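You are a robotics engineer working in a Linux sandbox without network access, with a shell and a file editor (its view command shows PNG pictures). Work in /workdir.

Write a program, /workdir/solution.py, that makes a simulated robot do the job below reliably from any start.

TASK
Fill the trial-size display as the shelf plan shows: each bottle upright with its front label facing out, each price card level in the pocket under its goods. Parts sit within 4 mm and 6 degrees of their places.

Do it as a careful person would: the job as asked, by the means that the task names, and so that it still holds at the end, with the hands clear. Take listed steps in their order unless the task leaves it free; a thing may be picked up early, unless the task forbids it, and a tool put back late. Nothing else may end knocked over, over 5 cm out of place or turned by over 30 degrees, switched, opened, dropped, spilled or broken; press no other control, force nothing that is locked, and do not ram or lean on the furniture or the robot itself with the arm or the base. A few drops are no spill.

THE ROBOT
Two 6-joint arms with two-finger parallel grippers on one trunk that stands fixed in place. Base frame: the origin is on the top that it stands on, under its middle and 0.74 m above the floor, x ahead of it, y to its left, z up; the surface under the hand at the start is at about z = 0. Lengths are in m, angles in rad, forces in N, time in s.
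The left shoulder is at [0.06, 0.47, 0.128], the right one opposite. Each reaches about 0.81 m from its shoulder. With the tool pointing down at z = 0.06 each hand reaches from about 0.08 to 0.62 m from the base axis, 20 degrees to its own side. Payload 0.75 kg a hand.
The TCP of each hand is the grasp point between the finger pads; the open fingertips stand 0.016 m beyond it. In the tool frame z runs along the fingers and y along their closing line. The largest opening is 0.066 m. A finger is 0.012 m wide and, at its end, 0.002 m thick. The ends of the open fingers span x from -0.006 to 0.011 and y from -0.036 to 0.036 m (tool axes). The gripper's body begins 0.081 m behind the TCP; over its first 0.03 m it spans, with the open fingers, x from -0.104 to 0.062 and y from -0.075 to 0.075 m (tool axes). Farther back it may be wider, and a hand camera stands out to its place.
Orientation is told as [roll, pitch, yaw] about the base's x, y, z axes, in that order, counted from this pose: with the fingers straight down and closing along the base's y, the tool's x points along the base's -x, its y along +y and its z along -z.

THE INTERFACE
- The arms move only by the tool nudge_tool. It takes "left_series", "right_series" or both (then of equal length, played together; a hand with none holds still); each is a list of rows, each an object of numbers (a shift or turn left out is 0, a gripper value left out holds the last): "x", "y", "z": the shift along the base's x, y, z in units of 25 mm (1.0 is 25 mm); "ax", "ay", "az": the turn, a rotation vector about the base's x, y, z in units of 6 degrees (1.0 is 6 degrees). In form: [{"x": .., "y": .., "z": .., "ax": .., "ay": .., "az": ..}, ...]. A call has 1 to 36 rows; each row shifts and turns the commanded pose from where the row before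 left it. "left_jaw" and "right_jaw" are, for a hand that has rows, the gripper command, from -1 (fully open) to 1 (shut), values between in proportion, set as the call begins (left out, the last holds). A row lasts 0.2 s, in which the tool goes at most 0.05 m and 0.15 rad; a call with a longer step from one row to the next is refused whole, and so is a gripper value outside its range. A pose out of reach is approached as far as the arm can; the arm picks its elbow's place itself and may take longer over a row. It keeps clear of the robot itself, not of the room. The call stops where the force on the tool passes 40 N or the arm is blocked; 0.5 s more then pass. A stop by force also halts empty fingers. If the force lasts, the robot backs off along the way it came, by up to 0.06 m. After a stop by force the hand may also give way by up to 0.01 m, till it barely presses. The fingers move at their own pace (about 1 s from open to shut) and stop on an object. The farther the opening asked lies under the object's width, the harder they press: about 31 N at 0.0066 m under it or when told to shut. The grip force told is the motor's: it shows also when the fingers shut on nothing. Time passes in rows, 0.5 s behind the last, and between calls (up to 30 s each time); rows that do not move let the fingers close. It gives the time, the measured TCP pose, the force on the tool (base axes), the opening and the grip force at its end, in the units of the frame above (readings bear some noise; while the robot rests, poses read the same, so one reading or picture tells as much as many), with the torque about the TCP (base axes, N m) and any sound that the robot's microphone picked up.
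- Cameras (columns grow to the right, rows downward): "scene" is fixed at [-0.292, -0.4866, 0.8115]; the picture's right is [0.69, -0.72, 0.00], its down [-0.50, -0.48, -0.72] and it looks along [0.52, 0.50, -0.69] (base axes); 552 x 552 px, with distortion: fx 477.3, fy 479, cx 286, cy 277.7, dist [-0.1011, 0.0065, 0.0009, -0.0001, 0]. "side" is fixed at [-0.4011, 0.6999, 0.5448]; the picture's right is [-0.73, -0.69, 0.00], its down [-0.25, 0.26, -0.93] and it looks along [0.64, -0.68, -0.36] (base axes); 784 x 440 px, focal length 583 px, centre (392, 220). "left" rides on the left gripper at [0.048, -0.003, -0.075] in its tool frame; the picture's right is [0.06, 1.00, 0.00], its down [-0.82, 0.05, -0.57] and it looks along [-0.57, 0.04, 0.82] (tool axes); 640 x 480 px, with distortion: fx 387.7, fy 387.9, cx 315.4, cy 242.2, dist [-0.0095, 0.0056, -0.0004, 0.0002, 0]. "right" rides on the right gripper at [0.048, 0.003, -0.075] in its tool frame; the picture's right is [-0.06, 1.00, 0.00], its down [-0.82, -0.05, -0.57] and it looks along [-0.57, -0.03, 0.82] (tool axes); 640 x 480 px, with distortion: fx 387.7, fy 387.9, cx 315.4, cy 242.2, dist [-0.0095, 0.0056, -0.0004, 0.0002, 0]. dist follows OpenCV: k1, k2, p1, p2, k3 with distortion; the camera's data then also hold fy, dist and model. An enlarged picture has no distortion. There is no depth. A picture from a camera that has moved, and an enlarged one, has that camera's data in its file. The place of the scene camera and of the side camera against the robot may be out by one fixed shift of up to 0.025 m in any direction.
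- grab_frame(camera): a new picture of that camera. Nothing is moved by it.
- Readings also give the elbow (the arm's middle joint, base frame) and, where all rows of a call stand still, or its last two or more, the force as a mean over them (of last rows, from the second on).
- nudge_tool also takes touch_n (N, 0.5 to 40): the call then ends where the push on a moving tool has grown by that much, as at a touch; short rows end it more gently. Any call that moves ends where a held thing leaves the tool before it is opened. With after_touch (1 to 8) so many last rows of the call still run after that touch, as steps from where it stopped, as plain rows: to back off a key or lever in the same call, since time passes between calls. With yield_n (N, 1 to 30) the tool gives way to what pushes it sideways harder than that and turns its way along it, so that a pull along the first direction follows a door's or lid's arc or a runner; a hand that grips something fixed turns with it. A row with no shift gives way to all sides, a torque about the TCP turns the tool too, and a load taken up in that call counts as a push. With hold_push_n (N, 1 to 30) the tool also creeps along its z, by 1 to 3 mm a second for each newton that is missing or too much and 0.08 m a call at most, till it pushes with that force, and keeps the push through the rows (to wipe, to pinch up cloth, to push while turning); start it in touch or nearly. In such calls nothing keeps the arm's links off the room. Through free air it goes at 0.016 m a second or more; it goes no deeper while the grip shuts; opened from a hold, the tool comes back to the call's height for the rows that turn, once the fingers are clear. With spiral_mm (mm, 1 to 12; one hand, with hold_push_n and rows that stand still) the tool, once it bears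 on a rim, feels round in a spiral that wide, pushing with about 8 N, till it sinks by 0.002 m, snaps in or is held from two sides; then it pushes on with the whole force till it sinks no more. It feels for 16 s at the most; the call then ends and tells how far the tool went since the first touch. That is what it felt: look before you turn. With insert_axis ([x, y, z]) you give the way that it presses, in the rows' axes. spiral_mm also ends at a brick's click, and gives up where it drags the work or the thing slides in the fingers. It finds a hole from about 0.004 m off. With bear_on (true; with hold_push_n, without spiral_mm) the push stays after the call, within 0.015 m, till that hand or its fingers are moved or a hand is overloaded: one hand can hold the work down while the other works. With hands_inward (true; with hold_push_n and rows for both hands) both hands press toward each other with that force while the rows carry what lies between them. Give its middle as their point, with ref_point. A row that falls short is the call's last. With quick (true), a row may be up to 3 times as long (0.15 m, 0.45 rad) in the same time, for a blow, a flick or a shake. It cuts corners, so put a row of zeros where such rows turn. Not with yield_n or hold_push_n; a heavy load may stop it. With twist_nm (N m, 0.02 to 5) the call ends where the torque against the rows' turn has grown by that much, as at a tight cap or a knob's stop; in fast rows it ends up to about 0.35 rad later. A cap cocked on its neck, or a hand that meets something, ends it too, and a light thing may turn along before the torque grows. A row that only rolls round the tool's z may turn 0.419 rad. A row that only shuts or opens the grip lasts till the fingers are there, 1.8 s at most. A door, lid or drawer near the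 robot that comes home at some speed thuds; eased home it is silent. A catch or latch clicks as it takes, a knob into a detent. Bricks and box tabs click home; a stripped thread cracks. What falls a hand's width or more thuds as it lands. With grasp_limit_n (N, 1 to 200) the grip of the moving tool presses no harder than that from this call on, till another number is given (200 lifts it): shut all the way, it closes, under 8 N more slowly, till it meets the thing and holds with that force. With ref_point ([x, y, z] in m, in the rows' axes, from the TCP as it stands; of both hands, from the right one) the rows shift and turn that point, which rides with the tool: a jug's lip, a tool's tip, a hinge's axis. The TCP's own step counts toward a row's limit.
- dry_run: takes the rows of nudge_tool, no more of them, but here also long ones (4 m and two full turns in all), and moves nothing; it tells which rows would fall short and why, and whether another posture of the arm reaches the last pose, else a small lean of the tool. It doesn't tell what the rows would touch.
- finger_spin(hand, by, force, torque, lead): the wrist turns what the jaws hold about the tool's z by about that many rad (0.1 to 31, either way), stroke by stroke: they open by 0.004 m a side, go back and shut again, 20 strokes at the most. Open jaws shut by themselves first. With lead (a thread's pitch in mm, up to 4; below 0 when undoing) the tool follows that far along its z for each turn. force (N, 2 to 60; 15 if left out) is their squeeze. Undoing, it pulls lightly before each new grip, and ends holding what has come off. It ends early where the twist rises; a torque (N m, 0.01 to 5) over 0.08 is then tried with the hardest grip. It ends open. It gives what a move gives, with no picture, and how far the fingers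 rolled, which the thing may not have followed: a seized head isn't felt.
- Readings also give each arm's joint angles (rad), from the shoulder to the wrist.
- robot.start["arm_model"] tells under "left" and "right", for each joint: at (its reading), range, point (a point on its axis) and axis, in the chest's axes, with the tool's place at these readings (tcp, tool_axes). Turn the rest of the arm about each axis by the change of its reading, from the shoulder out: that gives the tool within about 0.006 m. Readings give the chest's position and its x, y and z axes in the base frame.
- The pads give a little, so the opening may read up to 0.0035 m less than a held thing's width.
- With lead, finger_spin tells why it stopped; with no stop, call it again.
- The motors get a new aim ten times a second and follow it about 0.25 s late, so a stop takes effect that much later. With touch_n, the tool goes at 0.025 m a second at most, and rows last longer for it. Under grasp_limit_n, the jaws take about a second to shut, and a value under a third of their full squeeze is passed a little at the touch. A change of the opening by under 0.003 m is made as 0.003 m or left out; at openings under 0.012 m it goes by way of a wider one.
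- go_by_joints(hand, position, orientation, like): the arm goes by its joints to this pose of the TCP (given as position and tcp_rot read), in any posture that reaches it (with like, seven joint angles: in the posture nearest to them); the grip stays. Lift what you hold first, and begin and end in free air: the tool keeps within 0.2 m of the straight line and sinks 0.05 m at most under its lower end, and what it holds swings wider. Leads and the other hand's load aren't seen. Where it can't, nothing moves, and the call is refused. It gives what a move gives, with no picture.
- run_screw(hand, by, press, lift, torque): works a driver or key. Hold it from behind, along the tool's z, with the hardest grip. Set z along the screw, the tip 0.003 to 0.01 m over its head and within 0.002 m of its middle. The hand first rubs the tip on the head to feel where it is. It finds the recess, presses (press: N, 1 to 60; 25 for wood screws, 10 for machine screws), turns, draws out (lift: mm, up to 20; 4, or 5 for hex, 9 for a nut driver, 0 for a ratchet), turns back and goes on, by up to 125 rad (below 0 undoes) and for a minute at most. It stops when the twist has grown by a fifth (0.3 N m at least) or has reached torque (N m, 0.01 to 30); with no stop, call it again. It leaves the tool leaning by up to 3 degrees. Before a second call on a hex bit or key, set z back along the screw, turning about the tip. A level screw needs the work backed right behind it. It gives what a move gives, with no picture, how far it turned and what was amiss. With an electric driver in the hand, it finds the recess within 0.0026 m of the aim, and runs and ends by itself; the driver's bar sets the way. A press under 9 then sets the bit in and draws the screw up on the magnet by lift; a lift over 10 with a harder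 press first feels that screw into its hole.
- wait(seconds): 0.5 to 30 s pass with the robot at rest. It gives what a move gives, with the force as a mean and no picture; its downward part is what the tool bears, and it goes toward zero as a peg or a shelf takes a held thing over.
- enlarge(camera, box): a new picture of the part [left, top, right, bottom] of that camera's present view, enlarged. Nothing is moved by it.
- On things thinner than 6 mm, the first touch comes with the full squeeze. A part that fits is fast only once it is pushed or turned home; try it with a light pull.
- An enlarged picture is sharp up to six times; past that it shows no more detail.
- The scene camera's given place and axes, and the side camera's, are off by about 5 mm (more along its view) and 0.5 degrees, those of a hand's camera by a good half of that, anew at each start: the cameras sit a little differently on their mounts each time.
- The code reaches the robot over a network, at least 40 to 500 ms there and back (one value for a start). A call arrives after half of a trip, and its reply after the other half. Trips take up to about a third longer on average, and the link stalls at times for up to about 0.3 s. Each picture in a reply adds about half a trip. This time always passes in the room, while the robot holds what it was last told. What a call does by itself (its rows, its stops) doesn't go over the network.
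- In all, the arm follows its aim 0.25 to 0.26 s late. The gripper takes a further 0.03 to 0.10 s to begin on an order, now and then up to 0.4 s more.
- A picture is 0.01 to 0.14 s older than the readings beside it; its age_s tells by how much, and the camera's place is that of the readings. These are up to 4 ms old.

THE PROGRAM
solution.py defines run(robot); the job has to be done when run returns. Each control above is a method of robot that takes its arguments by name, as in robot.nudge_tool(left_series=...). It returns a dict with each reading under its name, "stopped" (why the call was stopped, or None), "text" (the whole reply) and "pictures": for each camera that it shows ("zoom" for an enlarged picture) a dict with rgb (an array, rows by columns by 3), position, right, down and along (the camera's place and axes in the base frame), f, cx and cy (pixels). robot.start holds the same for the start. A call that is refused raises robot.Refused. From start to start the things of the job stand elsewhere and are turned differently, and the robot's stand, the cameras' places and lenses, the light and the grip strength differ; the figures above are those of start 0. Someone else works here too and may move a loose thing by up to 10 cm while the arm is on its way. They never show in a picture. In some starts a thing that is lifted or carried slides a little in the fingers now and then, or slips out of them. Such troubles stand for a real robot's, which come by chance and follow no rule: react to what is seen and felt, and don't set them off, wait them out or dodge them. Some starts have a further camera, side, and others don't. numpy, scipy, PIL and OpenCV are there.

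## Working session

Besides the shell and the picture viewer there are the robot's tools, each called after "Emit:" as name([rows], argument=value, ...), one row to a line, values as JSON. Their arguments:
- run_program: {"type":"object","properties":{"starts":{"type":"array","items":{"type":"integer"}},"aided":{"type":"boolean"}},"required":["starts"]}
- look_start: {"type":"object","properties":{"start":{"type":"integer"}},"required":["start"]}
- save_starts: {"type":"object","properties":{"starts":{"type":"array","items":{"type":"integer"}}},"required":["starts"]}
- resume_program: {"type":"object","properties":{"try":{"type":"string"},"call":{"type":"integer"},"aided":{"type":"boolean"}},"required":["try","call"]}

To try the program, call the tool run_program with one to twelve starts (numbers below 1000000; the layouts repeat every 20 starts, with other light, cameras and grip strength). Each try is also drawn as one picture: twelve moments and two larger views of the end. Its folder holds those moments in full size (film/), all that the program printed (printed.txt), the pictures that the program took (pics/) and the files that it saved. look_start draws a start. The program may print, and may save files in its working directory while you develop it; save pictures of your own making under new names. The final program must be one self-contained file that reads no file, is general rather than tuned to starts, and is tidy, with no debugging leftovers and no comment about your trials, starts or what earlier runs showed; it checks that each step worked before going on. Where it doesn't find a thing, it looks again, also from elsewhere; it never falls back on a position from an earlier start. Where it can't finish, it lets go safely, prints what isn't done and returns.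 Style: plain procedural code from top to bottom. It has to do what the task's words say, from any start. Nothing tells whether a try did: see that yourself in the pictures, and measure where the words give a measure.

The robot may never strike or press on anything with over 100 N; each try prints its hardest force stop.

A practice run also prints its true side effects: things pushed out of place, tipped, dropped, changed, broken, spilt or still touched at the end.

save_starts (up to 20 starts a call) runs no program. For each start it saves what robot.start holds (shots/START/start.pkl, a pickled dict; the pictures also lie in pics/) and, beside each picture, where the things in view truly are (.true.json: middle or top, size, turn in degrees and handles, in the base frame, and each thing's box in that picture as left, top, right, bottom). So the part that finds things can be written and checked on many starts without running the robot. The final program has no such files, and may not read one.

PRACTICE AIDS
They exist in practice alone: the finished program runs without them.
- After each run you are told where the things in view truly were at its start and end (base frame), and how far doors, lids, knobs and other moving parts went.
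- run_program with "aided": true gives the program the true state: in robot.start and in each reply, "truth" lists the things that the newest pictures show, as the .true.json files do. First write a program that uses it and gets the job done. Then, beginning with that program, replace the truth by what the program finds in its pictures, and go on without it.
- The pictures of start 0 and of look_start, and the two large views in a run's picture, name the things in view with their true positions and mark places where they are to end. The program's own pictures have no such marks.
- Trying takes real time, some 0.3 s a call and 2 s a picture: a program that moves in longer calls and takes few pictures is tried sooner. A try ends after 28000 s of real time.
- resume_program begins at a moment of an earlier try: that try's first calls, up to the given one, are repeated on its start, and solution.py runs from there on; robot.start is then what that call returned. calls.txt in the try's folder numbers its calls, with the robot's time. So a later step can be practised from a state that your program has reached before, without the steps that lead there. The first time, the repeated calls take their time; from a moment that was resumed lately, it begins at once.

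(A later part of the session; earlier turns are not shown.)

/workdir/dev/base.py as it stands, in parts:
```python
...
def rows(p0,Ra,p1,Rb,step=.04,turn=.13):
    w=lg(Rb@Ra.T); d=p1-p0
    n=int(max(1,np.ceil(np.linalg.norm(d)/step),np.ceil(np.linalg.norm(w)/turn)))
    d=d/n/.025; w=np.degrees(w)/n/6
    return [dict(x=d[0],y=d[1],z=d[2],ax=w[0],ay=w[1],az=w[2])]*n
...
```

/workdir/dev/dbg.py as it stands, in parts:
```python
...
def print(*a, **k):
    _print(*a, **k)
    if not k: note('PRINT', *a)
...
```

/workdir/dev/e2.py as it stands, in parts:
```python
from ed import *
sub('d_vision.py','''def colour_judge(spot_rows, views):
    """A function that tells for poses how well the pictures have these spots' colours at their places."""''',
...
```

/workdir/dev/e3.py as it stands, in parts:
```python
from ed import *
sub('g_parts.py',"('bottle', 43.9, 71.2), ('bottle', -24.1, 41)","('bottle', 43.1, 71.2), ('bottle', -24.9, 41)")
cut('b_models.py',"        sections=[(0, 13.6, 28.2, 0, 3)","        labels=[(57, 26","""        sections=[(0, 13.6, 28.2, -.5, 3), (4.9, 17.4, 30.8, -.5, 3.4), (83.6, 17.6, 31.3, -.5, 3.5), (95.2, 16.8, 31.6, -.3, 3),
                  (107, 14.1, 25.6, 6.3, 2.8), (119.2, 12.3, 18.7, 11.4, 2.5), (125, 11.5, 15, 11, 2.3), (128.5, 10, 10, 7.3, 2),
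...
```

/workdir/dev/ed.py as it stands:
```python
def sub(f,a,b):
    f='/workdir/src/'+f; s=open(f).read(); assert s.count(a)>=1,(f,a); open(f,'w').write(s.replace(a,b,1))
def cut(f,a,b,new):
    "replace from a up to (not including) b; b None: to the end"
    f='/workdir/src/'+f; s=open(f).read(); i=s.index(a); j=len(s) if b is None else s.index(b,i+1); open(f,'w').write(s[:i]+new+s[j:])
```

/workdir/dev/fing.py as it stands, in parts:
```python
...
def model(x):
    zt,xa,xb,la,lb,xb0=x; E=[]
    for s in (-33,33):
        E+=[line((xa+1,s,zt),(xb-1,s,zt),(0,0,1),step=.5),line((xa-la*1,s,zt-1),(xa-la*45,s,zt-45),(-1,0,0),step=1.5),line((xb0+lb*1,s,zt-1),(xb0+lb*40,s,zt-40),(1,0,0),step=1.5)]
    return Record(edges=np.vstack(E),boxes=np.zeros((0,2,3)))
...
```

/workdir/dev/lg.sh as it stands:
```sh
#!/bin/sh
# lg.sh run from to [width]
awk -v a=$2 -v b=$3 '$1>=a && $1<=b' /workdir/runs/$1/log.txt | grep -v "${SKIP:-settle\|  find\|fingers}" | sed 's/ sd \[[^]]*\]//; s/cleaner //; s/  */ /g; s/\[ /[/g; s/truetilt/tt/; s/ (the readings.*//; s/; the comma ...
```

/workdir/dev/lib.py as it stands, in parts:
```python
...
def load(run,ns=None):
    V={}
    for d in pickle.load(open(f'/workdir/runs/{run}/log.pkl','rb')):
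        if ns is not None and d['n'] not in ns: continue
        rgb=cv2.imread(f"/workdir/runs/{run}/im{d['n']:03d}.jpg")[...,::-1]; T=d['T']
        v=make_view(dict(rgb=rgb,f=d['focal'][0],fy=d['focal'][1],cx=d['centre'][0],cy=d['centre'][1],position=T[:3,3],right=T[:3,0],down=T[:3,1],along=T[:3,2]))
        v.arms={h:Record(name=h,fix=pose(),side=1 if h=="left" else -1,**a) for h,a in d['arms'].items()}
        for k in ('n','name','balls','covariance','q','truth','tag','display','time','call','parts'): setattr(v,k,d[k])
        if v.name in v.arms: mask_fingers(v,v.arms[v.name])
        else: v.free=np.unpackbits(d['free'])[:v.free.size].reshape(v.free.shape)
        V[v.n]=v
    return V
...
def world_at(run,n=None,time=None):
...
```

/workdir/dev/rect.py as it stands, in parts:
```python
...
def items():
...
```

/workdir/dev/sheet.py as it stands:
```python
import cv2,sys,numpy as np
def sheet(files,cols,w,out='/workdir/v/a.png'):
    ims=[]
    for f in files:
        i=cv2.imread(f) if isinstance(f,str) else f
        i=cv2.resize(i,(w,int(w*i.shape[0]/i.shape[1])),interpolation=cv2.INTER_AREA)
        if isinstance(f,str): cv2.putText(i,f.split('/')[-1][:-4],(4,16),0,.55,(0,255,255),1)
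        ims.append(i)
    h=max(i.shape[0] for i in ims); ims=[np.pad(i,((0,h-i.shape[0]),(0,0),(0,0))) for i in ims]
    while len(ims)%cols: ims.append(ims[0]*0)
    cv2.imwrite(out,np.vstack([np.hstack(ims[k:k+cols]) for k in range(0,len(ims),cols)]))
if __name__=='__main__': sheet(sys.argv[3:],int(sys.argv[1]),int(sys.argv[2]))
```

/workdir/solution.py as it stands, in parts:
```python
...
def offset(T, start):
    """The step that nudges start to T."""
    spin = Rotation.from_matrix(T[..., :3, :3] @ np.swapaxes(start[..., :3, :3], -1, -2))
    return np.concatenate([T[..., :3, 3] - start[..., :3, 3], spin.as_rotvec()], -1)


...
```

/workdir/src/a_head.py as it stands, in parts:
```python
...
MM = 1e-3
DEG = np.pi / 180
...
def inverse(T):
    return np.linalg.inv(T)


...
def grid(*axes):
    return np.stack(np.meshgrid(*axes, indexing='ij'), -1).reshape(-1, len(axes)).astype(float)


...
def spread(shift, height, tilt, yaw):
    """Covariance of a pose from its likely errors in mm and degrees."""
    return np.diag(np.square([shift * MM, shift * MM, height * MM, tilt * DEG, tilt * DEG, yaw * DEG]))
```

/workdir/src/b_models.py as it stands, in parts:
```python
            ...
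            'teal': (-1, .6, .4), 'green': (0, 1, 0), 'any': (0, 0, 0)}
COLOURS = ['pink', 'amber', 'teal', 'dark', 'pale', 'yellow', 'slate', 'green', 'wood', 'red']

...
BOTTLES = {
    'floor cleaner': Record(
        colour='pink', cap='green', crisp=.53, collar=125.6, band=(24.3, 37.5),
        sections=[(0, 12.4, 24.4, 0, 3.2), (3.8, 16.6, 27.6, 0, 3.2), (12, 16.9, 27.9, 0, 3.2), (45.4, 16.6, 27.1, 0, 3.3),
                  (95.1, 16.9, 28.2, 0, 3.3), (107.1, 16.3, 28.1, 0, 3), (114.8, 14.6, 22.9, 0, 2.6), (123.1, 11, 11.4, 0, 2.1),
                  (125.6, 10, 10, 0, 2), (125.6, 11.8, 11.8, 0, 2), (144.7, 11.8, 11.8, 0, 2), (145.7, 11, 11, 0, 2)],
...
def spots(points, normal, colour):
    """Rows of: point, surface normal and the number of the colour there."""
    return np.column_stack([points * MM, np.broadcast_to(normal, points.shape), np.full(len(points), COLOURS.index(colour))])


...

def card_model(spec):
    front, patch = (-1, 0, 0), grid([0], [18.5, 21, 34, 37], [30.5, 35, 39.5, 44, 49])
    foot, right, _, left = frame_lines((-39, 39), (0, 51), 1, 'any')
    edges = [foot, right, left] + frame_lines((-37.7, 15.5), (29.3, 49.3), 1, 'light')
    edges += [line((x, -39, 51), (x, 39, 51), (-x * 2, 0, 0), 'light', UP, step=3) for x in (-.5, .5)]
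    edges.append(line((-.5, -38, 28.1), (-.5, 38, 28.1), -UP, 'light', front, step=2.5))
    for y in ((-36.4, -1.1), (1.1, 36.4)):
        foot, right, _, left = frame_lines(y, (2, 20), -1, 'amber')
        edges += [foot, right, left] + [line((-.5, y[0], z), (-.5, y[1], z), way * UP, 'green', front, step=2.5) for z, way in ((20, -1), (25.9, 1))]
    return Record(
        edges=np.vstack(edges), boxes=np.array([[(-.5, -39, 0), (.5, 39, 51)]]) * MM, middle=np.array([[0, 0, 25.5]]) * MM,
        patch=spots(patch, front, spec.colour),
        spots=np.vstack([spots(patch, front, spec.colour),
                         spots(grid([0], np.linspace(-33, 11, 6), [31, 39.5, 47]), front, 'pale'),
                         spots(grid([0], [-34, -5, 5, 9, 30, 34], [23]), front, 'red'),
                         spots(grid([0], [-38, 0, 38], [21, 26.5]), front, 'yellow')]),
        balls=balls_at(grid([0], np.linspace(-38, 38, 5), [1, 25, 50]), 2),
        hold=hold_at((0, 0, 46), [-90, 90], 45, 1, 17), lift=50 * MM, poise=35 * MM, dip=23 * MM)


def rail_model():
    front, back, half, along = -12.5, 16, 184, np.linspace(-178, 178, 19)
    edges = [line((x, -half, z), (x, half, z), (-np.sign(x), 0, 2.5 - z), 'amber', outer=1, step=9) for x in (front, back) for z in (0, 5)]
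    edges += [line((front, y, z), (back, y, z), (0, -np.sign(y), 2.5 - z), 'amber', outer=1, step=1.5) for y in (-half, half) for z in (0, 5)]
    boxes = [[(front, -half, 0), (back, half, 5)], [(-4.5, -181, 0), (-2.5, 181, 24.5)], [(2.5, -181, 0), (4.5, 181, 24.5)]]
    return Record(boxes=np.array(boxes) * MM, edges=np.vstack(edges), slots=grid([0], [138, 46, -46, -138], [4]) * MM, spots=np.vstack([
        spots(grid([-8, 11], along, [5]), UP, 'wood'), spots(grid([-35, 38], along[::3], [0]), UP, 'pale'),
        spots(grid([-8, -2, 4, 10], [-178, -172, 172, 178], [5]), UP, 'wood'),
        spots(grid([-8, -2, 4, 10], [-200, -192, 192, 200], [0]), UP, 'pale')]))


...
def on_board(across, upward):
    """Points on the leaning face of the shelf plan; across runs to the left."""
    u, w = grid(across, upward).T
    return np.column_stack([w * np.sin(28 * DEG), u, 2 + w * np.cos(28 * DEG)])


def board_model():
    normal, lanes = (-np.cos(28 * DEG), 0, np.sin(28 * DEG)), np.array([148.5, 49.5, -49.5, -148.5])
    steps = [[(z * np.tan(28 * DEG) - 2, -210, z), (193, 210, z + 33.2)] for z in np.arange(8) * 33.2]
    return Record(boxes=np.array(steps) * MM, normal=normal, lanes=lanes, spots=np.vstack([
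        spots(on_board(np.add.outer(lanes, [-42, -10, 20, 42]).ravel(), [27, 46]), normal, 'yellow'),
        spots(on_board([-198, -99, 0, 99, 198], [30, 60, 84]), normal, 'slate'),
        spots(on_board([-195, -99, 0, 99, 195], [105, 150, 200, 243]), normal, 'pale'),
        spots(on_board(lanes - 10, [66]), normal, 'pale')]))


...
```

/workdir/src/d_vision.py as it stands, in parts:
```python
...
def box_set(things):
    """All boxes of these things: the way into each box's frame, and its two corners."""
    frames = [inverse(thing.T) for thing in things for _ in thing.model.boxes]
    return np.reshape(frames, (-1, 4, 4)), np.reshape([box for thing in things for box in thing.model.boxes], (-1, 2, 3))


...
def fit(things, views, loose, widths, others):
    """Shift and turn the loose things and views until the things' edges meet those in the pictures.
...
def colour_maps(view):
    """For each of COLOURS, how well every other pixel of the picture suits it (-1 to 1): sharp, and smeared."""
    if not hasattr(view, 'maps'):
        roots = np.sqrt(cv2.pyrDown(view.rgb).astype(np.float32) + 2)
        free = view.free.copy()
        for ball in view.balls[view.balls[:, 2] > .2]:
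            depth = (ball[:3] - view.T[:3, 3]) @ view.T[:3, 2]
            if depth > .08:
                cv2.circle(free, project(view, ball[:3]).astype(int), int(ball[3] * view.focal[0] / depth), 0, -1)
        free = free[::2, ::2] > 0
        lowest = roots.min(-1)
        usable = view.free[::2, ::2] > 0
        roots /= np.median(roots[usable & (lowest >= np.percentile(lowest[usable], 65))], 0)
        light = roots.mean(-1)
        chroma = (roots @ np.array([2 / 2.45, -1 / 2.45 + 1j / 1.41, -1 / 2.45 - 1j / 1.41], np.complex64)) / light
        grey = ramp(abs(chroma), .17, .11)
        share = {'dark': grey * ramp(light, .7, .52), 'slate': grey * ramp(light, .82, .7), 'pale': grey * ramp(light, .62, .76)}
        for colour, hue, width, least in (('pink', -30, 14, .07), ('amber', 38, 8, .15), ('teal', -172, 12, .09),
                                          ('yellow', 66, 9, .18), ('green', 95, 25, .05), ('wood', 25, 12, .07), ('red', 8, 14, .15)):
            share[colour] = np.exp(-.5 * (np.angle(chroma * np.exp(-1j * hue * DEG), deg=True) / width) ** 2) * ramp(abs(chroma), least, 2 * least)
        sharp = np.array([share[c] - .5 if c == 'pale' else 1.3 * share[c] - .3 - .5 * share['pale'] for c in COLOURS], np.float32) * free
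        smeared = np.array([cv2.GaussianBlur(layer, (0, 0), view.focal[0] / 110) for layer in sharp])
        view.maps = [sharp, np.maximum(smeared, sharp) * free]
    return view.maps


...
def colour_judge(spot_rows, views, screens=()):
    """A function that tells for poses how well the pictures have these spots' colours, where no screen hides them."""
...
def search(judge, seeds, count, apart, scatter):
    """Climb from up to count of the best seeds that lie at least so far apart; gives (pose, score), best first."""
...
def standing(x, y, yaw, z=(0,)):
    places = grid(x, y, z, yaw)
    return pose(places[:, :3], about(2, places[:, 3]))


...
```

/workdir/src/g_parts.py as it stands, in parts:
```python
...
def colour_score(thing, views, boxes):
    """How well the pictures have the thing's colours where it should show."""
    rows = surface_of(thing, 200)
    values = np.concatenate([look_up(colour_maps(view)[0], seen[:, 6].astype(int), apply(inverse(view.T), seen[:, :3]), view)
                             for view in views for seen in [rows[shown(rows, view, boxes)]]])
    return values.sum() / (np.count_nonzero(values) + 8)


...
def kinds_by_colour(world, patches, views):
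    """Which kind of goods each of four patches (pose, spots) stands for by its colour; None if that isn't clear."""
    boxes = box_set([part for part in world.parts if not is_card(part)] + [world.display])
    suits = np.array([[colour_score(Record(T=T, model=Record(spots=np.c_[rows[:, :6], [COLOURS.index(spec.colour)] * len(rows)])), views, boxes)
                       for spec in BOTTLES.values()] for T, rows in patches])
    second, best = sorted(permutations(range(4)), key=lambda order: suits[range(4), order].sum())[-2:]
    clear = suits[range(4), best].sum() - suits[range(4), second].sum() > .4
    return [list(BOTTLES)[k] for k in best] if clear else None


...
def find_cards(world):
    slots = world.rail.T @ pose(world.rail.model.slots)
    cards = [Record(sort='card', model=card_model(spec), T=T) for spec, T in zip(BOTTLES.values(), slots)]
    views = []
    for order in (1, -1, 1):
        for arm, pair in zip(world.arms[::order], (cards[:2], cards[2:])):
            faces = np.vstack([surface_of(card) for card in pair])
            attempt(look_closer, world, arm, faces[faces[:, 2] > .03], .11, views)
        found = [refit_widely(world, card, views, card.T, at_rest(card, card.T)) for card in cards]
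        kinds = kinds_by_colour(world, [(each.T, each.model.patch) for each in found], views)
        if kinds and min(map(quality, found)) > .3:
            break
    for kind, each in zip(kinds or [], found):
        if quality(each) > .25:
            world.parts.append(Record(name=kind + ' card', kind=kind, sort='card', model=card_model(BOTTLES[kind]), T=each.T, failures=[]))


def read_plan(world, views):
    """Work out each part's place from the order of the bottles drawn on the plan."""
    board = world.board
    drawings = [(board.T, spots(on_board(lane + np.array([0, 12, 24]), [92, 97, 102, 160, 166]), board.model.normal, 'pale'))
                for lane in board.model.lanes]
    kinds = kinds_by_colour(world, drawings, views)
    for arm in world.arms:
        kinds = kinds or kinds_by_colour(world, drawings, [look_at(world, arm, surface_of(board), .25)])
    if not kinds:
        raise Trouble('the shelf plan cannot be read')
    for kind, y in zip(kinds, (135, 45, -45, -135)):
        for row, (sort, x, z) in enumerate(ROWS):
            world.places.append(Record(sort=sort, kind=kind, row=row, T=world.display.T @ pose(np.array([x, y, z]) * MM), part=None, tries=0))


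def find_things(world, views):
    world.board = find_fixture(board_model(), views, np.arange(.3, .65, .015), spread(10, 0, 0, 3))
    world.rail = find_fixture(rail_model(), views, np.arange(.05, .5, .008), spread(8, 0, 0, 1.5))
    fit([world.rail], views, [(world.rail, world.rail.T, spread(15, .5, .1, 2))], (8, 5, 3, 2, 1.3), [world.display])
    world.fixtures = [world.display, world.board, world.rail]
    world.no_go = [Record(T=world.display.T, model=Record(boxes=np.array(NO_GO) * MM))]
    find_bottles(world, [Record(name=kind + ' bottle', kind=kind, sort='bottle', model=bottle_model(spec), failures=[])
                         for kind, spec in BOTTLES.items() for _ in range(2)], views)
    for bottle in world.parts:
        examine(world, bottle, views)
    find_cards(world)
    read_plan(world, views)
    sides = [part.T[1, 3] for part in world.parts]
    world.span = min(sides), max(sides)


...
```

View /workdir/v/a.png

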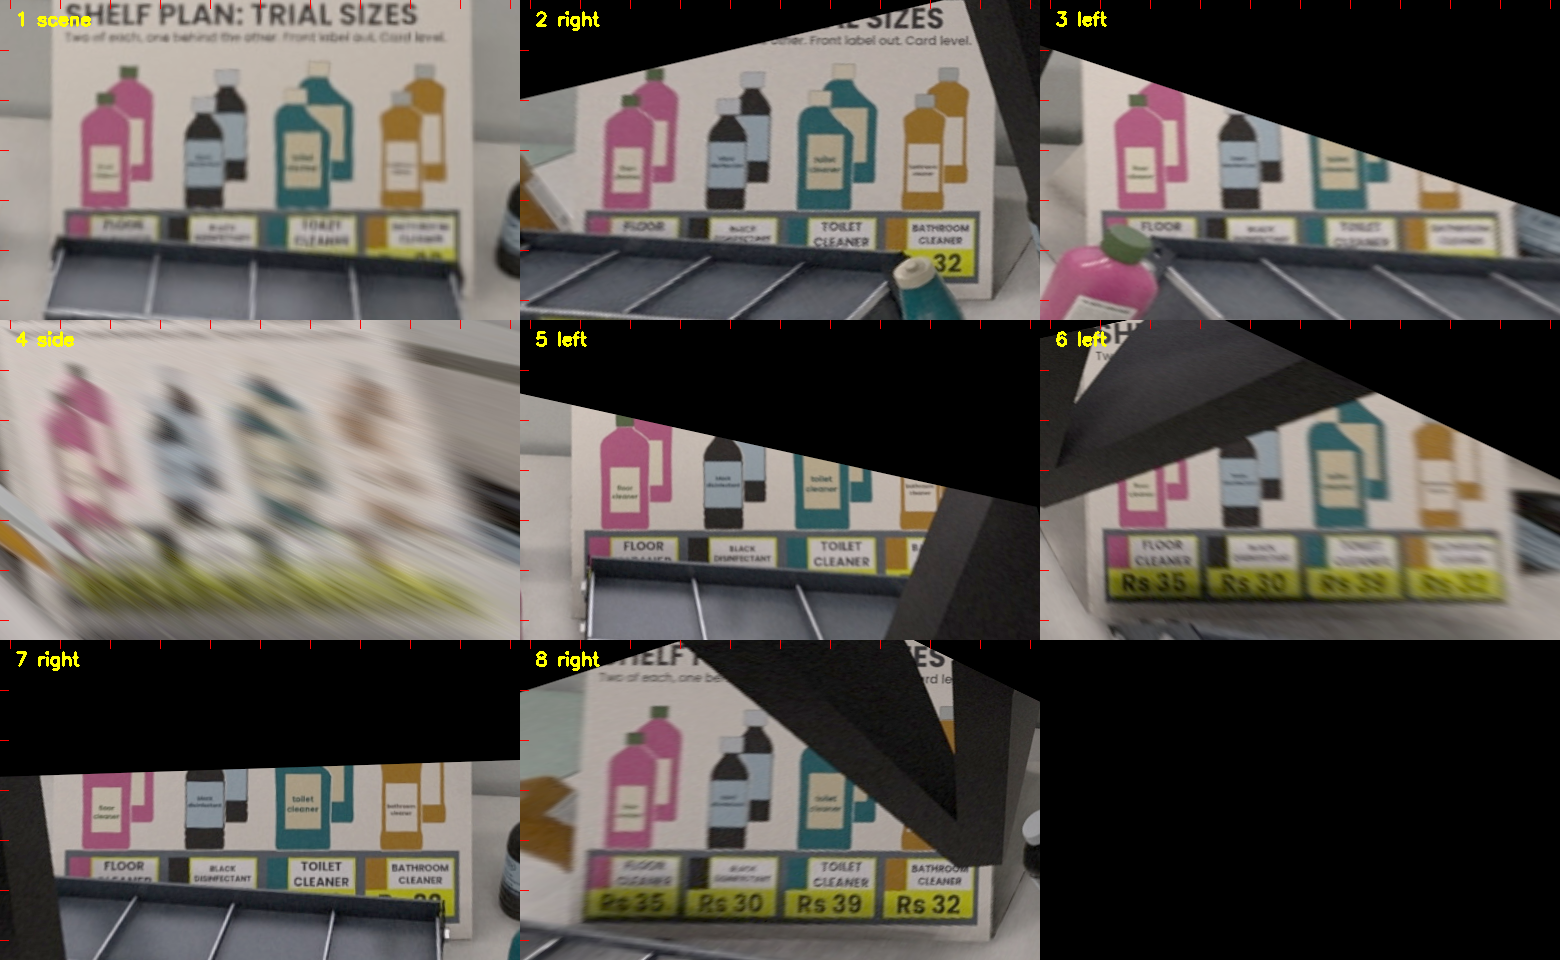

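```bash
cd /workdir/dev; python3 - <<'E'
from ed import *
sub('b_models.py',"'green', 'wood', 'red']","'green', 'wood', 'red', 'goods']")
sub('b_models.py',"""    return Record(boxes=np.array(steps) * MM, normal=normal, lanes=lanes, spots=np.vstack([
        spots(on_board(np.add.outer(lanes, [-42, -10, 20, 42]).ravel(), [27, 46]), normal, 'yellow'),""",
"""    drawings = [spots(np.vstack([on_board(lane + np.array([-3, 6, 15]), [99, 170, 177]), on_board(lane - np.array([14, 23]), [198])]),
                      normal, 'goods') for lane in lanes]
    return Record(boxes=np.array(steps) * MM, drawings=drawings, spots=np.vstack([
        *drawings, spots(on_board(np.add.outer(lanes, [-42, -10, 20, 42]).ravel(), [27, 46]), normal, 'yellow'),""")
sub('d_vision.py',"""        sharp = np.array([share[c]""","""        share['goods'] = np.max([share[spec.colour] for spec in BOTTLES.values()], 0)
        sharp = np.array([share[c]""")
cut('g_parts.py',"    drawings = [(board.T, spots(on_board","    kinds = kinds_by_colour(world, drawings, views)","    drawings = [(board.T, rows) for rows in board.model.drawings]\n")
E
cat > b3.py <<'E'
from lib import *
import glob
m=board_model(); rm=rail_model()
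for run in sys.argv[1:]:
    L=pickle.load(open(f'/workdir/runs/{run}/log.pkl','rb')); d=[d for d in L if len(d.get('fixtures',[]))==3][0]
    V=load(run,range(1,9))
    for n,v in V.items(): v.T=L[n-1]['T1']
    views=list(V.values()); w=world_at(run,n=[d for d in L if len(d['parts'])>=7][0]['n']); inv=inverse(d['display'])
    seeds = standing(np.arange(.3, .65, .015), np.arange(-.4, .45, .015), np.arange(-30, 31, 3) * DEG)
    F=search(colour_judge(m.spots, views), seeds, 3, .05, spread(10, 0, 0, 3))
    T=F[0][0]; boxes=box_set([p for p in w.parts if p.sort!='card']+[w.display])
    suits = np.array([[colour_score(Record(T=T, model=Record(spots=np.c_[rows[:, :6], [COLOURS.index(spec.colour)] * len(rows)])), views, boxes) for spec in BOTTLES.values()] for rows in m.drawings])
    k=suits[range(4),[0,3,1,2]].copy(); suits[range(4),[0,3,1,2]]=-9
    seeds = standing(np.arange(.05, .5, .008), np.arange(-.4, .45, .015), np.arange(-30, 31, 3) * DEG)
    R=search(colour_judge(rm.spots, views), seeds, 3, .05, spread(8, 0, 0, 1.5))
    print(run[-3:],(inv@T)[:2,3]*1e3,np.array([s for _,s in F]),k,'%.2f'%suits.max(),'rail',(inv@R[0][0])[:2,3]*1e3,np.array([s for _,s in R]),flush=True)
E
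cd ../runs; A=$(ls -d 019_* 021_* 022_* 015_start102); cd ../dev; (python3 b3.py $(echo "$A" | head -11) > /tmp/o1 2>&1 & python3 b3.py $(echo "$A" | tail -n +12) > /tmp/o2 2>&1; wait); cat /tmp/o1 /tmp/o2
```

```text
102 [142.82  -6.77] [0.56 0.39 0.36] [0.78 0.58 0.66 0.63] -0.28 rail [-154.67   -0.9 ] [0.2  0.19 0.17]
100 [156.49 -20.83] [0.29 0.19 0.18] [0.42 0.18 0.37 0.15] -0.27 rail [-149.71   -3.56] [0.18 0.17 0.11]
103 [118.81   6.1 ] [0.31 0.19 0.17] [0.69 0.37 0.44 0.37] -0.30 rail [-152.78   -8.38] [0.17 0.16 0.12]
105 [131.21 -13.99] [ 0.07 -0.01 -0.07] [ 0.29  0.06 -0.11 -0.07] -0.33 rail [-150.94   -2.45] [0.11 0.08 0.07]
112 [143.53  39.01] [0.19 0.18 0.15] [-0.06  0.    0.35  0.17] -0.38 rail [-151.13  -12.53] [0.14 0.12 0.08]
117 [91.62 15.08] [ 0.01 -0.01 -0.02] [-0.09 -0.22 -0.32 -0.27] -0.26 rail [-159.19   34.79] [-0.01 -0.03 -0.08]
119 [146.5 -19.5] [ 0.08  0.03 -0.02] [ 0.07 -0.22  0.07 -0.17] -0.21 rail [-148.06    4.41] [-0.05 -0.05 -0.05]
121 [153.48 -10.34] [0.63 0.45 0.43] [0.83 0.82 0.8  0.71] -0.19 rail [-155.1    -2.46] [0.31 0.22 0.07]
124 [118.09  -5.88] [0.53 0.38 0.31] [0.87 0.74 0.74 0.78] -0.26 rail [-150.31    0.16] [0.29 0.19 0.1 ]
126 [149.6   -2.37] [0.61 0.42 0.41] [0.84 0.78 0.77 0.79] -0.26 rail [-150.66   -4.21] [0.32 0.32 0.17]
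128 [128.48  -5.44] [0.57 0.41 0.38] [0.83 0.78 0.83 0.8 ] -0.26 rail [-154.9    -1.38] [0.27 0.25 0.12]
129 [112.43  14.71] [0.48 0.34 0.3 ] [0.77 0.72 0.84 0.65] -0.27 rail [-153.57   -0.2 ] [0.36 0.22 0.18]
130 [104.23  -4.92] [0.43 0.28 0.28] [0.84 0.76 0.85 0.72] -0.26 rail [-148.52    4.59] [0.34 0.26 0.1 ]
131 [116.87   1.05] [0.55 0.39 0.36] [0.7  0.8  0.8  0.79] -0.24 rail [-147.45   -0.66] [0.24 0.22 0.1 ]
133 [155.03  -0.53] [0.64 0.42 0.41] [0.68 0.75 0.71 0.75] -0.22 rail [-147.84   -3.35] [0.36 0.27 0.16]
134 [98.4  -3.27] [0.46 0.31 0.3 ] [0.79 0.79 0.84 0.78] -0.26 rail [-147.88    1.53] [0.3  0.16 0.15]
135 [135.54   8.7 ] [0.6  0.43 0.41] [0.85 0.73 0.77 0.8 ] -0.26 rail [-151.47   -0.37] [0.33 0.26 0.11]
136 [102.39  -8.95] [0.46 0.34 0.27] [0.86 0.76 0.75 0.71] -0.25 rail [-149.59    2.76] [0.36 0.35 0.24]
138 [115.17 -13.19] [0.55 0.37 0.35] [0.86 0.84 0.69 0.78] -0.26 rail [-151.86   -1.32] [0.35 0.23 0.12]
142 [142.15  -4.86] [0.56 0.44 0.32] [0.86 0.78 0.78 0.77] -0.26 rail [-147.56   -2.05] [0.26 0.22 0.16]
147 [147.72   5.84] [0.62 0.43 0.42] [0.83 0.79 0.85 0.8 ] -0.25 rail [-149.53   -0.5 ] [0.32 0.32 0.09]
```

```bash
cd /workdir/dev; python3 - <<'E'
from lib import *
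for run in ('019_start117','021_start121'):
    L=pickle.load(open(f'/workdir/runs/{run}/log.pkl','rb'))
    for d in L[:9]: print(run,d['n'],d['name'],offset(d['T1'],d['T'])*[1e3,1e3,1e3,57,57,57])
E
grep -n "flush" ../runs/019_start117/solution.py
```

```text
019_start117 1 scene [0. 0. 0. 0. 0. 0.]
019_start117 2 right [0. 0. 0. 0. 0. 0.]
019_start117 3 left [0. 0. 0. 0. 0. 0.]
019_start117 4 side [0. 0. 0. 0. 0. 0.]
019_start117 5 left [-0.11 -0.12  1.06 -0.02 -0.02  0.28]
019_start117 6 left [-0.05  0.36  1.01 -0.    0.09  0.26]
019_start117 7 right [0. 0. 0. 0. 0. 0.]
019_start117 8 right [-14.89 -12.03  -7.81   2.34   0.53   1.31]
019_start117 9 left [0. 0. 0. 0. 0. 0.]
021_start121 1 scene [-11.17  -6.54  -2.61   0.26  -0.66   0.34]
021_start121 2 right [-25.49 -18.28  13.25  -0.87  -2.61  -2.06]
021_start121 3 left [-17.23   0.28   7.07   1.64   0.67   2.05]
021_start121 4 side [-5.17  1.03  0.55 -0.45 -0.26 -0.25]
021_start121 5 left [-20.1   -7.14  -0.46  -0.25  -2.01   1.87]
021_start121 6 left [-18.98  -5.93   0.54   0.97  -1.56   2.03]
021_start121 7 right [-31.43  -0.47   8.65   3.25  -0.23  -2.5 ]
021_start121 8 right [-24.23 -14.46   4.16   2.15  -2.89  -2.22]
021_start121 9 left [0. 0. 0. 0. 0. 0.]
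1776:def note(*a): print('%.0f' % DBG.time, *a, file=DBG.out, flush=True)
1801:    flush(9)
1803:def flush(keep):
1891:    flush(0); pickle.dump(LOG, open('log.pkl', 'wb')); print('mem', __import__('resource').getrusage(0).ru_maxrss // 1024, 'cpu %.0f' % (time.process_time() - DBG.t0), 'pics', DBG.n, 'calls', DBG.calls, 'time', DBG.time)
```

```bash
cd /workdir/dev; python3 - <<'E'
from ed import *
sub('b_models.py',"def card_model(spec):","def card_model(colour):")
sub('b_models.py',"patch=spots(patch, front, spec.colour),\n        spots=np.vstack([spots(patch, front, spec.colour),","patch=spots(patch, front, colour),\n        spots=np.vstack([spots(patch, front, colour),")
sub('b_models.py',"""    return Record(boxes=np.array(boxes) * MM, edges=np.vstack(edges), slots=grid([0], [138, 46, -46, -138], [4]) * MM, spots=np.vstack([
""","""    slots = grid([0], [138, 46, -46, -138], [4]) * MM
    cards = [card_model('goods').spots[::3] + np.r_[slot, 0, 0, 0, 0] for slot in slots]
    return Record(boxes=np.array(boxes) * MM, edges=np.vstack(edges), slots=slots, spots=np.vstack([
        *cards, """)
sub('b_models.py',"        *cards,         spots(","        *cards, spots(")
sub('g_parts.py',"cards = [Record(sort='card', model=card_model(spec), T=T) for spec, T in zip(BOTTLES.values(), slots)]","cards = [Record(sort='card', model=card_model('goods'), T=T) for T in slots]")
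sub('g_parts.py',"model=card_model(BOTTLES[kind])","model=card_model(BOTTLES[kind].colour)")
sub('g_parts.py',"""    clear = suits[range(4), best].sum() - suits[range(4), second].sum() > .4
""","""    clear = suits[range(4), best].sum() - suits[range(4), second].sum() > .4 and suits[range(4), best].min() > .1
""")
E
sed -i "s/MODELS={(s,k):.*/MODELS={(s,k):bottle_model(BOTTLES[k]) if s=='bottle' else card_model(BOTTLES[k].colour) for s in ('bottle','card') for k in BOTTLES}/" lib.py
cat > b3.py <<'E'
from lib import *
import glob
rm=rail_model()
for run in sys.argv[1:]:
    L=pickle.load(open(f'/workdir/runs/{run}/log.pkl','rb')); d=[d for d in L if len(d.get('fixtures',[]))==3][0]
    V=load(run,range(1,9))
    for n,v in V.items(): v.T=L[n-1]['T1']
    views=list(V.values()); w=world_at(run,n=[d for d in L if len(d['parts'])>=7][0]['n']); inv=inverse(d['display'])
    seeds = standing(np.arange(.05, .5, .008), np.arange(-.4, .45, .015), np.arange(-30, 31, 3) * DEG)
    R=search(colour_judge(rm.spots, views), seeds, 3, .05, spread(8, 0, 0, 1.5))
    r=Record(model=rm,T=R[0][0]); fit([r], views, [(r, r.T, spread(15, .5, .1, 2))], (8, 5, 3, 2, 1.3), [w.display])
    print(run[-3:],'was',(inv@d['fixtures'][2])[:2,3]*1e3,*[('%.2f'%s,(inv@T)[:2,3]*1e3) for T,s in R],(inv@r.T)[:2,3]*1e3,flush=True)
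E
cd ../runs; A=$(ls -d 021_* 022_* 015_start*); cd ../dev; (python3 b3.py $(echo "$A" | head -10) > /tmp/o1 2>&1 & python3 b3.py $(echo "$A" | tail -n +11) > /tmp/o2 2>&1; wait); cat /tmp/o1 /tmp/o2 | sed 's/array//g'
```

```text
Traceback (most recent call last):
  File "/workdir/dev/b3.py", line 5, in <module>
    L=pickle.load(open(f'/workdir/runs/{run}/log.pkl','rb')); d=[d for d in L if len(d.get('fixtures',[]))==3][0]
                  ~~~~^^^^^^^^^^^^^^^^^^^^^^^^^^^^^^^^^^^^^
FileNotFoundError: [Errno 2] No such file or directory: '/workdir/runs/015_start100/log.pkl'
129 was [-153.49   -0.27] ('0.29', ([-153.57,   -0.55])) ('0.09', ([-153.84,   22.5 ])) ('0.02', ([-149.1 ,  120.66])) [-153.57   -0.55]
130 was [-148.08   -3.5 ] ('0.25', ([-148.87,    4.46])) ('0.05', ([-148.88,   64.48])) ('-0.05', ([-207.97,  255.04])) [-148.87    4.46]
131 was [-148.27   -0.92] ('0.15', ([-155.03,    0.33])) ('0.15', ([-148.44,   -0.86])) ('-0.11', ([-249.83,  292.23])) [-155.03    0.33]
133 was [-148.28   -4.27] ('0.28', ([-148.88,   -3.99])) ('0.13', ([-148.03,   23.64])) ('0.06', ([-148.65,   99.81])) [-148.88   -3.99]
134 was [-148.89    1.34] ('0.21', ([-152.92,   -0.73])) ('0.04', ([-152.59,   89.27])) ('-0.08', ([-238.42,  170.94])) [-152.92   -0.73]
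135 was [-150.84   -0.26] ('0.26', ([-152.79,   -1.72])) ('0.19', ([-152.12,    7.31])) ('-0.09', ([-250.7 ,  213.22])) [-152.79   -1.72]
136 was [-149.7     2.89] ('0.27', ([-150.02,    1.13])) ('0.05', ([-149.27,  -80.58])) ('0.05', ([-149.79,   61.2 ])) [-150.02    1.13]
138 was [-151.48   -1.44] ('0.28', ([-151.86,   -1.4 ])) ('0.08', ([-151.77,   41.97])) ('0.02', ([-150.82,  100.41])) [-151.86   -1.4 ]
142 was [-147.29    3.4 ] ('0.17', ([-148.94,    4.16])) ('0.17', ([-148.84,    4.46])) ('0.12', ([-146.5 ,  -67.09])) [-148.94    4.16]
147 was [-149.47   -0.59] ('0.23', ([-149.48,   -0.49])) ('0.05', ([-149.55,   39.19])) ('-0.06', ([-249.16,  294.11])) [-149.48   -0.49]
```

```bash
cd /workdir/dev; python3 - <<'E'
from ed import *
sub('b_models.py',"(-np.sign(x), 0, 2.5 - z), 'amber', outer=1, step=9)","(np.sign(x), 0, z - 2.5), outer=1, step=9)")
sub('b_models.py',"(0, -np.sign(y), 2.5 - z), 'amber', outer=1, step=1.5)","(0, np.sign(y), z - 2.5), outer=1, step=1.5)")
E
sed -i 's/,(inv@r.T)\[:2,3\]\*1e3,flush/,(inv@r.T)[:2,3]*1e3,"%.1f %.2f"%(heading(inv@r.T)\/DEG,quality(r)),flush/; s/for T,s in R\]/for T,s in R[:1]]/' b3.py
cd ../runs; A=$(ls -d 021_* 022_* 015_start102 015_start103 015_start105 015_start107 015_start117); cd ../dev; (python3 b3.py $(echo "$A" | head -10) > /tmp/o1 2>&1 & python3 b3.py $(echo "$A" | tail -n +11) > /tmp/o2 2>&1; wait); cat /tmp/o1 /tmp/o2 | sed 's/array//g'
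```

```text
102 was [-155.64    4.78] ('0.13', ([-154.1 ,    0.53])) [-152.44   -0.05] 0.0 0.56
103 was [-155.52   -3.37] ('0.24', ([-155.42,    0.32])) [-152.15   -0.4 ] -0.0 0.60
105 was [-153.54   -3.5 ] ('0.17', ([-153.17,   -1.31])) [-152.22   -0.82] -0.1 0.58
107 was [-148.81   -2.54] ('0.20', ([-148.53,   -2.68])) [-152.44    0.37] 0.0 0.58
117 was [-156.18   -2.46] ('0.20', ([-154.93,   -0.35])) [-152.38    0.1 ] 0.0 0.61
121 was [-155.03   -2.36] ('0.21', ([-154.88,   -2.78])) [-152.31    0.41] 0.0 0.60
124 was [-148.02    0.24] ('0.21', ([-152.19,    0.94])) [-152.07   -0.11] -0.0 0.60
126 was [-151.51   -1.23] ('0.22', ([-154.66,   -0.6 ])) [-152.35    0.22] 0.0 0.64
128 was [-154.55   -0.4 ] ('0.20', ([-154.77,   -1.06])) [-152.3     0.21] 0.0 0.58
129 was [-153.49   -0.27] ('0.29', ([-153.49,   -0.1 ])) [-153.22   -0.21] -0.0 0.61
130 was [-148.08   -3.5 ] ('0.24', ([-148.82,    3.91])) [-152.38    0.25] 0.0 0.62
131 was [-148.27   -0.92] ('0.15', ([-153.59,    0.47])) [-152.35    0.47] -0.0 0.62
133 was [-148.28   -4.27] ('0.28', ([-148.07,   -3.94])) [-152.81   -0.14] -0.0 0.59
134 was [-148.89    1.34] ('0.21', ([-152.91,   -0.67])) [-152.5   -0.1] 0.0 0.59
135 was [-150.84   -0.26] ('0.26', ([-152.89,   -1.08])) [-152.29    0.01] -0.0 0.69
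136 was [-149.7     2.89] ('0.27', ([-150.13,    1.03])) [-152.39    0.15] 0.1 0.65
138 was [-151.48   -1.44] ('0.28', ([-151.98,   -1.17])) [-152.19   -0.16] -0.0 0.69
142 was [-147.29    3.4 ] ('0.18', ([-147.77,   -1.97])) [-152.07   -0.17] -0.0 0.65
147 was [-149.47   -0.59] ('0.23', ([-149.41,    0.71])) [-152.16   -0.44] 0.0 0.65
```

```bash
cd /workdir; grep -n "FAULT\|PRINT\|CARRY\|AGAIN\|STOP" runs/022_start138/log.txt | sed 's/cleaner //; s/  */ /g; s/\[ /[/g' | cut -c1-190; echo; grep -n "FAULT\|PRINT\|CARRY\|AGAIN\|STOP" runs/022_start142/log.txt | sed 's/cleaner //; s/  */ /g; s/\[ /[/g' | cut -c1-190
```

```text
26:182 CARRY call 51 floor card left cost 3.5 thick 1 [201.7 27.4 4.2] -> [279.2 210.6 11.3] az 90 pitch -7 cpu 0.0
47:286 CARRY call 111 disinfectant card left cost 2.7 thick 1 [201.7 213.2 3.5] -> [279.7 120.7 11.3] az 90 pitch -0 cpu 0.0
68:386 CARRY call 170 toilet card right cost 2.8 thick 1 [202.4 -63.9 4.1] -> [280.2 30.7 11.3] az 90 pitch -0 cpu 0.0
89:486 CARRY call 227 bathroom card left cost 3.8 thick 1 [202. 121. 3.4] -> [280.7 -59.3 11.3] az 90 pitch -15 cpu 0.0
118:628 CARRY call 316 floor bottle left cost 0.7 thick 24 [355.7 384.2 0.3] -> [395. 211.3 71.2] az -180 pitch -0 cpu 2.7
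127:664 FAULT topple floor bottle 75.0
129:674 PRINT pick: toppled
130:674 PRINT Recovering from a mishap with the floor bottle.
133:689 AGAIN floor bottle
137:694 CARRY call 352 bathroom bottle left cost 3.5 thick 24 [536.6 338.7 0.5] -> [396.5 -58.7 71.2] az -60 pitch 30 cpu 0.0
166:834 CARRY call 451 toilet bottle left cost 1.3 thick 22 [283.6 391.7 -0.8] -> [396. 31.3 71.2] az -60 pitch 15 cpu 0.0
167:834 FAULT move toilet bottle [81.9 10.4]
172:855 PRINT pick: the toilet bottle is not where it was
173:855 PRINT Recovering from a mishap with the toilet bottle.
174:867 AGAIN toilet bottle
179:878 CARRY call 478 toilet bottle left cost 1.7 thick 22 [283.8 391.9 -0.6] -> [396. 31.3 71.2] az -30 pitch 15 cpu 0.0
207:1000 CARRY call 564 disinfectant bottle left cost 0.8 thick 23 [87.5 300.1 -0.9] -> [395.5 121.3 71.2] az -90 pitch 7 cpu 2.0
208:1000 FAULT move disinfectant bottle [34.1 1.8]
213:1024 PRINT pick: the disinfectant bottle is not where it was
214:1024 PRINT Recovering from a mishap with the disinfectant bottle.
215:1036 AGAIN disinfectant bottle
219:1049 CARRY call 592 floor bottle right cost 3.2 thick 24 [104.6 -198.1 -0.9] -> [135. -26.8 0. ] az 120 pitch -0 cpu 2.8
238:1126 CARRY call 633 disinfectant bottle left cost 0.9 thick 23 [87.2 300.4 -0.3] -> [395.5 121.3 71.2] az 90 pitch -0 cpu 2.2
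259:1224 CARRY call 692 floor bottle left cost 0.7 thick 24 [134.7 -26.5 -0.3] -> [395. 211.3 71.2] az -30 pitch 7 cpu 0.0
280:1336 CARRY call 759 disinfectant bottle right cost 3.5 thick 23 [468.7 -214.4 0.7] -> [135. -71.8 0. ] az 75 pitch 7 cpu 2.0
299:1420 CARRY call 809 toilet bottle right cost 2.0 thick 22 [379.6 -221.8 -0.3] -> [328. 30.9 41. ] az 45 pitch 22 cpu 0.0
339:1598 CARRY call 943 bathroom bottle right cost 1.0 thick 24 [258.3 -125. -0.4] -> [328.5 -59.1 41. ] az 15 pitch 7 cpu 0.0
348:1636 FAULT topple bathroom bottle 285.0
350:1646 PRINT pick: toppled
351:1646 PRINT Recovering from a mishap with the bathroom bottle.
354:1664 AGAIN bathroom bottle
370:1900 CARRY call 1045 disinfectant bottle left cost 0.9 thick 23 [134.8 -71.4 -0.5] -> [327.5 120.9 41. ] az -15 pitch 7 cpu 0.0
394:2011 NO CARRY
405:2049 AGAIN bathroom card
413:2121 CARRY call 1152 bathroom card right cost 4.9 thick 1 [278.7 -59.8 11.2] -> [280.7 -59.3 11.3] az 90 pitch 22 cpu 0.0
434:2226 NO CARRY
447:2269 AGAIN toilet card
452:2303 NO CARRY
463:2346 AGAIN bathroom card
471:2428 PRINT Not done: the floor bottle in the front row.
472:2428 PRINT Not done: the toilet card in its pocket.
473:2428 PRINT Not done: the bathroom bottle in the front row.
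486:2430 PRINT mem 429 cpu 243 pics 425 calls 1281 time 2430.3

22:136 CARRY call 39 floor card right cost 6.0 thick 1 [212.9 -24.6 2.8] -> [290.1 156.1 11.3] az 90 pitch 30 cpu 0.0
43:242 CARRY call 100 disinfectant card left cost 3.8 thick 1 [212.9 160. 3.3] -> [289.7 66.1 11.3] az 90 pitch 7 cpu 0.0
64:347 CARRY call 153 toilet card right cost 3.6 thick 1 [212.6 -116.7 3. ] -> [289.4 -23.9 11.3] az 90 pitch -15 cpu 0.0
85:449 CARRY call 206 bathroom card right cost 2.4 thick 1 [212.8 67.4 2.9] -> [289. -113.9 11.3] az 90 pitch 7 cpu 0.0
106:552 CARRY call 260 floor bottle left cost 0.7 thick 24 [394.3 290.4 -0.1] -> [405.9 155.6 71.2] az -30 pitch 7 cpu 0.0
127:645 CARRY call 319 disinfectant bottle left cost 1.2 thick 23 [130.4 190.5 -0.8] -> [405.5 65.6 71.2] az 165 pitch -7 cpu 0.0
136:688 FAULT topple disinfectant bottle 180.0
138:698 PRINT pick: toppled
139:698 PRINT Recovering from a mishap with the disinfectant bottle.
142:716 AGAIN disinfectant bottle
147:731 CARRY call 360 disinfectant bottle left cost 7.5 thick 23 [164.1 189.5 21.9] -> [405.5 65.6 71.2] az 15 pitch 52 cpu 1.4
169:834 AGAIN bathroom bottle
174:855 CARRY call 425 toilet bottle right cost 2.1 thick 22 [377.5 -266.1 -0.5] -> [405.2 -24.4 71.2] az 45 pitch 22 cpu 0.0
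183:892 FAULT topple toilet bottle 330.0
185:902 PRINT pick: toppled
186:902 PRINT Recovering from a mishap with the toilet bottle.
189:921 AGAIN toilet bottle
193:930 CARRY call 463 bathroom bottle right cost 0.7 thick 24 [216.6 -205.5 -0.6] -> [404.8 -114.4 71.2] az 15 pitch 7 cpu 2.5
194:930 FAULT move bathroom bottle [41.4 -39.6]
199:947 PRINT pick: the bathroom bottle is not where it was
200:947 PRINT Recovering from a mishap with the bathroom bottle.
201:959 AGAIN bathroom bottle
205:971 CARRY call 488 toilet bottle left cost 2.2 thick 22 [289.5 299.9 -0.8] -> [405.2 -24.4 71.2] az -60 pitch 22 cpu 0.0
237:1130 CARRY call 593 bathroom bottle right cost 1.1 thick 24 [216.8 -206.3 -0.2] -> [404.8 -114.4 71.2] az 120 pitch 7 cpu 2.7
279:1356 CARRY call 739 floor bottle left cost 2.5 thick 24 [126.5 -153.3 -1.5] -> [337.9 155.9 41. ] az -90 pitch 22 cpu 0.0
326:1564 CARRY call 878 disinfectant bottle right cost 2.4 thick 23 [533.1 -269.9 1.2] -> [337.5 65.9 41. ] az 60 pitch 22 cpu 0.0
327:1564 FAULT move disinfectant bottle [-38.5 -60.8]
332:1587 PRINT pick: the disinfectant bottle is not where it was
333:1587 PRINT Recovering from a mishap with the disinfectant bottle.
334:1598 AGAIN disinfectant bottle
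337:1603 CARRY call 900 bathroom bottle left cost 3.3 thick 24 [476.6 279. 0.3] -> [336.8 -114.1 41. ] az -60 pitch 30 cpu 0.0
367:1757 CARRY call 998 disinfectant bottle right cost 3.3 thick 23 [533. -270.5 0.3] -> [337.5 65.9 41. ] az -135 pitch -22 cpu 0.0
404:1952 NO CARRY
419:2001 NO CARRY
434:2044 NO CARRY
449:2090 PRINT Not done: the toilet bottle in the front row.
462:2096 PRINT mem 350 cpu 143 pics 400 calls 1174 time 2096.2
```

```bash
cd /workdir; SKIP="settle\|fingers" dev/lg.sh 022_start138 660 700 250; echo; SKIP="settle\|fingers" dev/lg.sh 022_start138 1636 1900 230; echo;  SKIP="settle\|fingers" dev/lg.sh 022_start142 890 931 250
```

```text
664 FAULT topple floor bottle 75.0
674 PRINT pick: toppled
674 PRINT Recovering from a mishap with the floor bottle.
689 AGAIN floor bottle
689 find floor bottle True im94-97 score 0.90 q 0.61 col 0.45 front 2.1 at [355.9 332.7 15.5] 176 tilt 90 | err [1.8 -0.1 0.5] yaw -1 tt 90 cpu 1.0
689 locate floor bottle im94-97 score 0.90 q 0.61 col 0.45 front 2.1 at [355.9 332.7 15.5] 176 tilt 90 | err [1.8 -0.1 0.5] yaw -1 tt 90 moved [17.4 2. -9.3 20.9 81.7 -21.1] sc130/178 ri15/26 le46/68 si92/181
694 watch fl 0.94/0.3 fl 0.92/0.1 to 0.81/0.2 to 0.55/0.0 ba 0.74/0.3 ba 0.73/0.1 di 0.86/0.2 di 0.71/0.0
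694 CARRY call 352 bathroom bottle left cost 3.5 thick 24 [536.6 338.7 0.5] -> [396.5 -58.7 71.2] az -60 pitch 30 cpu 0.0

1636 FAULT topple bathroom bottle 285.0
1646 PRINT pick: toppled
1646 PRINT Recovering from a mishap with the bathroom bottle.
1664 AGAIN bathroom bottle
1664 find bathroom bottle True im322-325 score 0.28 q 0.16 col 0.10 front 1.3 at [244.2 -55. 20.7] 119 tilt 88 | err [9.9 -63.6 -50.5] yaw -59 tt 24 cpu 3.3
1664 locate bathroom bottle im322-325 score 0.28 q 0.17 col 0.12 front 0.8 at [240.4 -67.8 25.2] 175 tilt 19 | err [-9.1 -28. 20. ] yaw -3 tt 24 moved [-1.4 2.3 -0.3 -9. 7.2 4. ] sc23/187 ri49/152 le15/184 si38/195
1675 find bathroom bottle True im322-326 score 0.33 q 0.18 col 0.26 front 0.5 at [260.6 -58.6 0.5] 179 tilt 0 | err [-5.8 -2.3 -0.6] yaw 1 tt 24 cpu 5.1
1675 locate bathroom bottle im322-326 score 0.33 q 0.18 col 0.26 front 0.5 at [260.6 -58.6 0.5] 179 tilt 0 | err [-5.8 -2.3 -0.6] yaw 1 tt 24 moved [18.9 11.5 -25. -22.3 -6.6 4.7] sc18/165 ri29/184 le27/184 si42/200 ri46/187
1697 find bathroom bottle True im322-327 score 0.38 q 0.18 col 0.25 front 1.7 at [259. -58.1 0.3] -175 tilt 1 | err [-6.7 -0.6 -0.7] yaw 7 tt 24 cpu 3.4
1697 locate bathroom bottle im322-327 score 0.38 q 0.18 col 0.25 front 1.7 at [259. -58.1 0.3] -175 tilt 1 | err [-6.7 -0.6 -0.7] yaw 7 tt 24 moved [17.3 12. -25.2 -22.8 -7.1 10.3] sc21/179 ri31/182 le23/190 si45/199 ri39/187 le39
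1718 find bathroom bottle True im322-328 score 0.43 q 0.20 col 0.31 front 1.8 at [260.1 -58.7 0.8] 178 tilt 1 | err [-5.9 -2.2 -0.3] yaw -0 tt 24 cpu 3.8
1718 locate bathroom bottle im322-328 score 0.43 q 0.20 col 0.31 front 1.8 at [260.1 -58.7 0.8] 178 tilt 1 | err [-5.9 -2.2 -0.3] yaw -0 tt 24 moved [18.4 11.4 -24.8 -22.5 -6. 3.6] sc18/167 ri30/188 le28/184 si43/200 ri45/189 le32
1745 find bathroom bottle False im330-333 score 0.30 q 0.14 col 0.21 front 1.0 at [258.1 -65.5 0.4] 165 tilt 0 | err [-8.6 -8.8 -0.6] yaw -13 tt 24 cpu 4.1
1775 find bathroom bottle False im330-335 score 0.33 q 0.18 col 0.28 front 0.3 at [255.9 -63.4 0.8] 179 tilt 0 | err [-11. -7.1 -0.3] yaw 1 tt 24 cpu 4.3
1806 find bathroom bottle False im330-337 score 0.35 q 0.20 col 0.17 front 1.7 at [249.4 -61.9 0.4] -3 tilt 1 | err [-16.2 -5. -0.7] yaw 179 tt 24 cpu 5.1
1833 find bathroom bottle False im330-339 score 0.32 q 0.17 col 0.30 front 0.2 at [256.5 -63.9 0.5] 180 tilt 0 | err [-10.4 -7.6 -0.5] yaw 2 tt 24 cpu 6.2
1859 find bathroom bottle False im330-341 score 0.38 q 0.19 col 0.25 front 1.5 at [250.4 -63.7 -0.1] -3 tilt 2 | err [-14.7 -6.4 -1.2] yaw 178 tt 24 cpu 6.0
1889 find bathroom bottle False im330-343 score 0.38 q 0.18 col 0.26 front 1.4 at [250.9 -63.7 -0.1] -4 tilt 1 | err [-14.4 -6.6 -1.2] yaw 178 tt 24 cpu 7.7
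1900 watch fl 0.92/0.1 di 0.74/0.3
1900 CARRY call 1045 disinfectant bottle left cost 0.9 thick 23 [134.8 -71.4 -0.5] -> [327.5 120.9 41. ] az -15 pitch 7 cpu 0.0

892 FAULT topple toilet bottle 330.0
902 PRINT pick: toppled
902 PRINT Recovering from a mishap with the toilet bottle.
921 AGAIN toilet bottle
921 find toilet bottle True im131-134 score 0.78 q 0.42 col 0.48 front 1.6 at [334.8 -251.5 18.3] 125 tilt 91 | err [-0.2 -1. 1.5] yaw -0 tt 91 cpu 4.1
921 locate toilet bottle im131-134 score 0.78 q 0.42 col 0.48 front 1.6 at [334.8 -251.5 18.3] 125 tilt 91 | err [-0.2 -1. 1.5] yaw -0 tt 91 moved [10. -13.6 -5.7 55.7 39.6 -13.6] sc84/194 ri92/149 le56/183 si76/204
930 watch fl 0.84/0.6 to 0.78/0.0 to 0.73/0.1 ba 0.76/0.3 ba 0.73/0.3 di 0.84/0.2
930 CARRY call 463 bathroom bottle right cost 0.7 thick 24 [216.6 -205.5 -0.6] -> [404.8 -114.4 71.2] az 15 pitch 7 cpu 2.5
930 FAULT move bathroom bottle [41.4 -39.6]
```

View /workdir/runs/022_start138/film.png

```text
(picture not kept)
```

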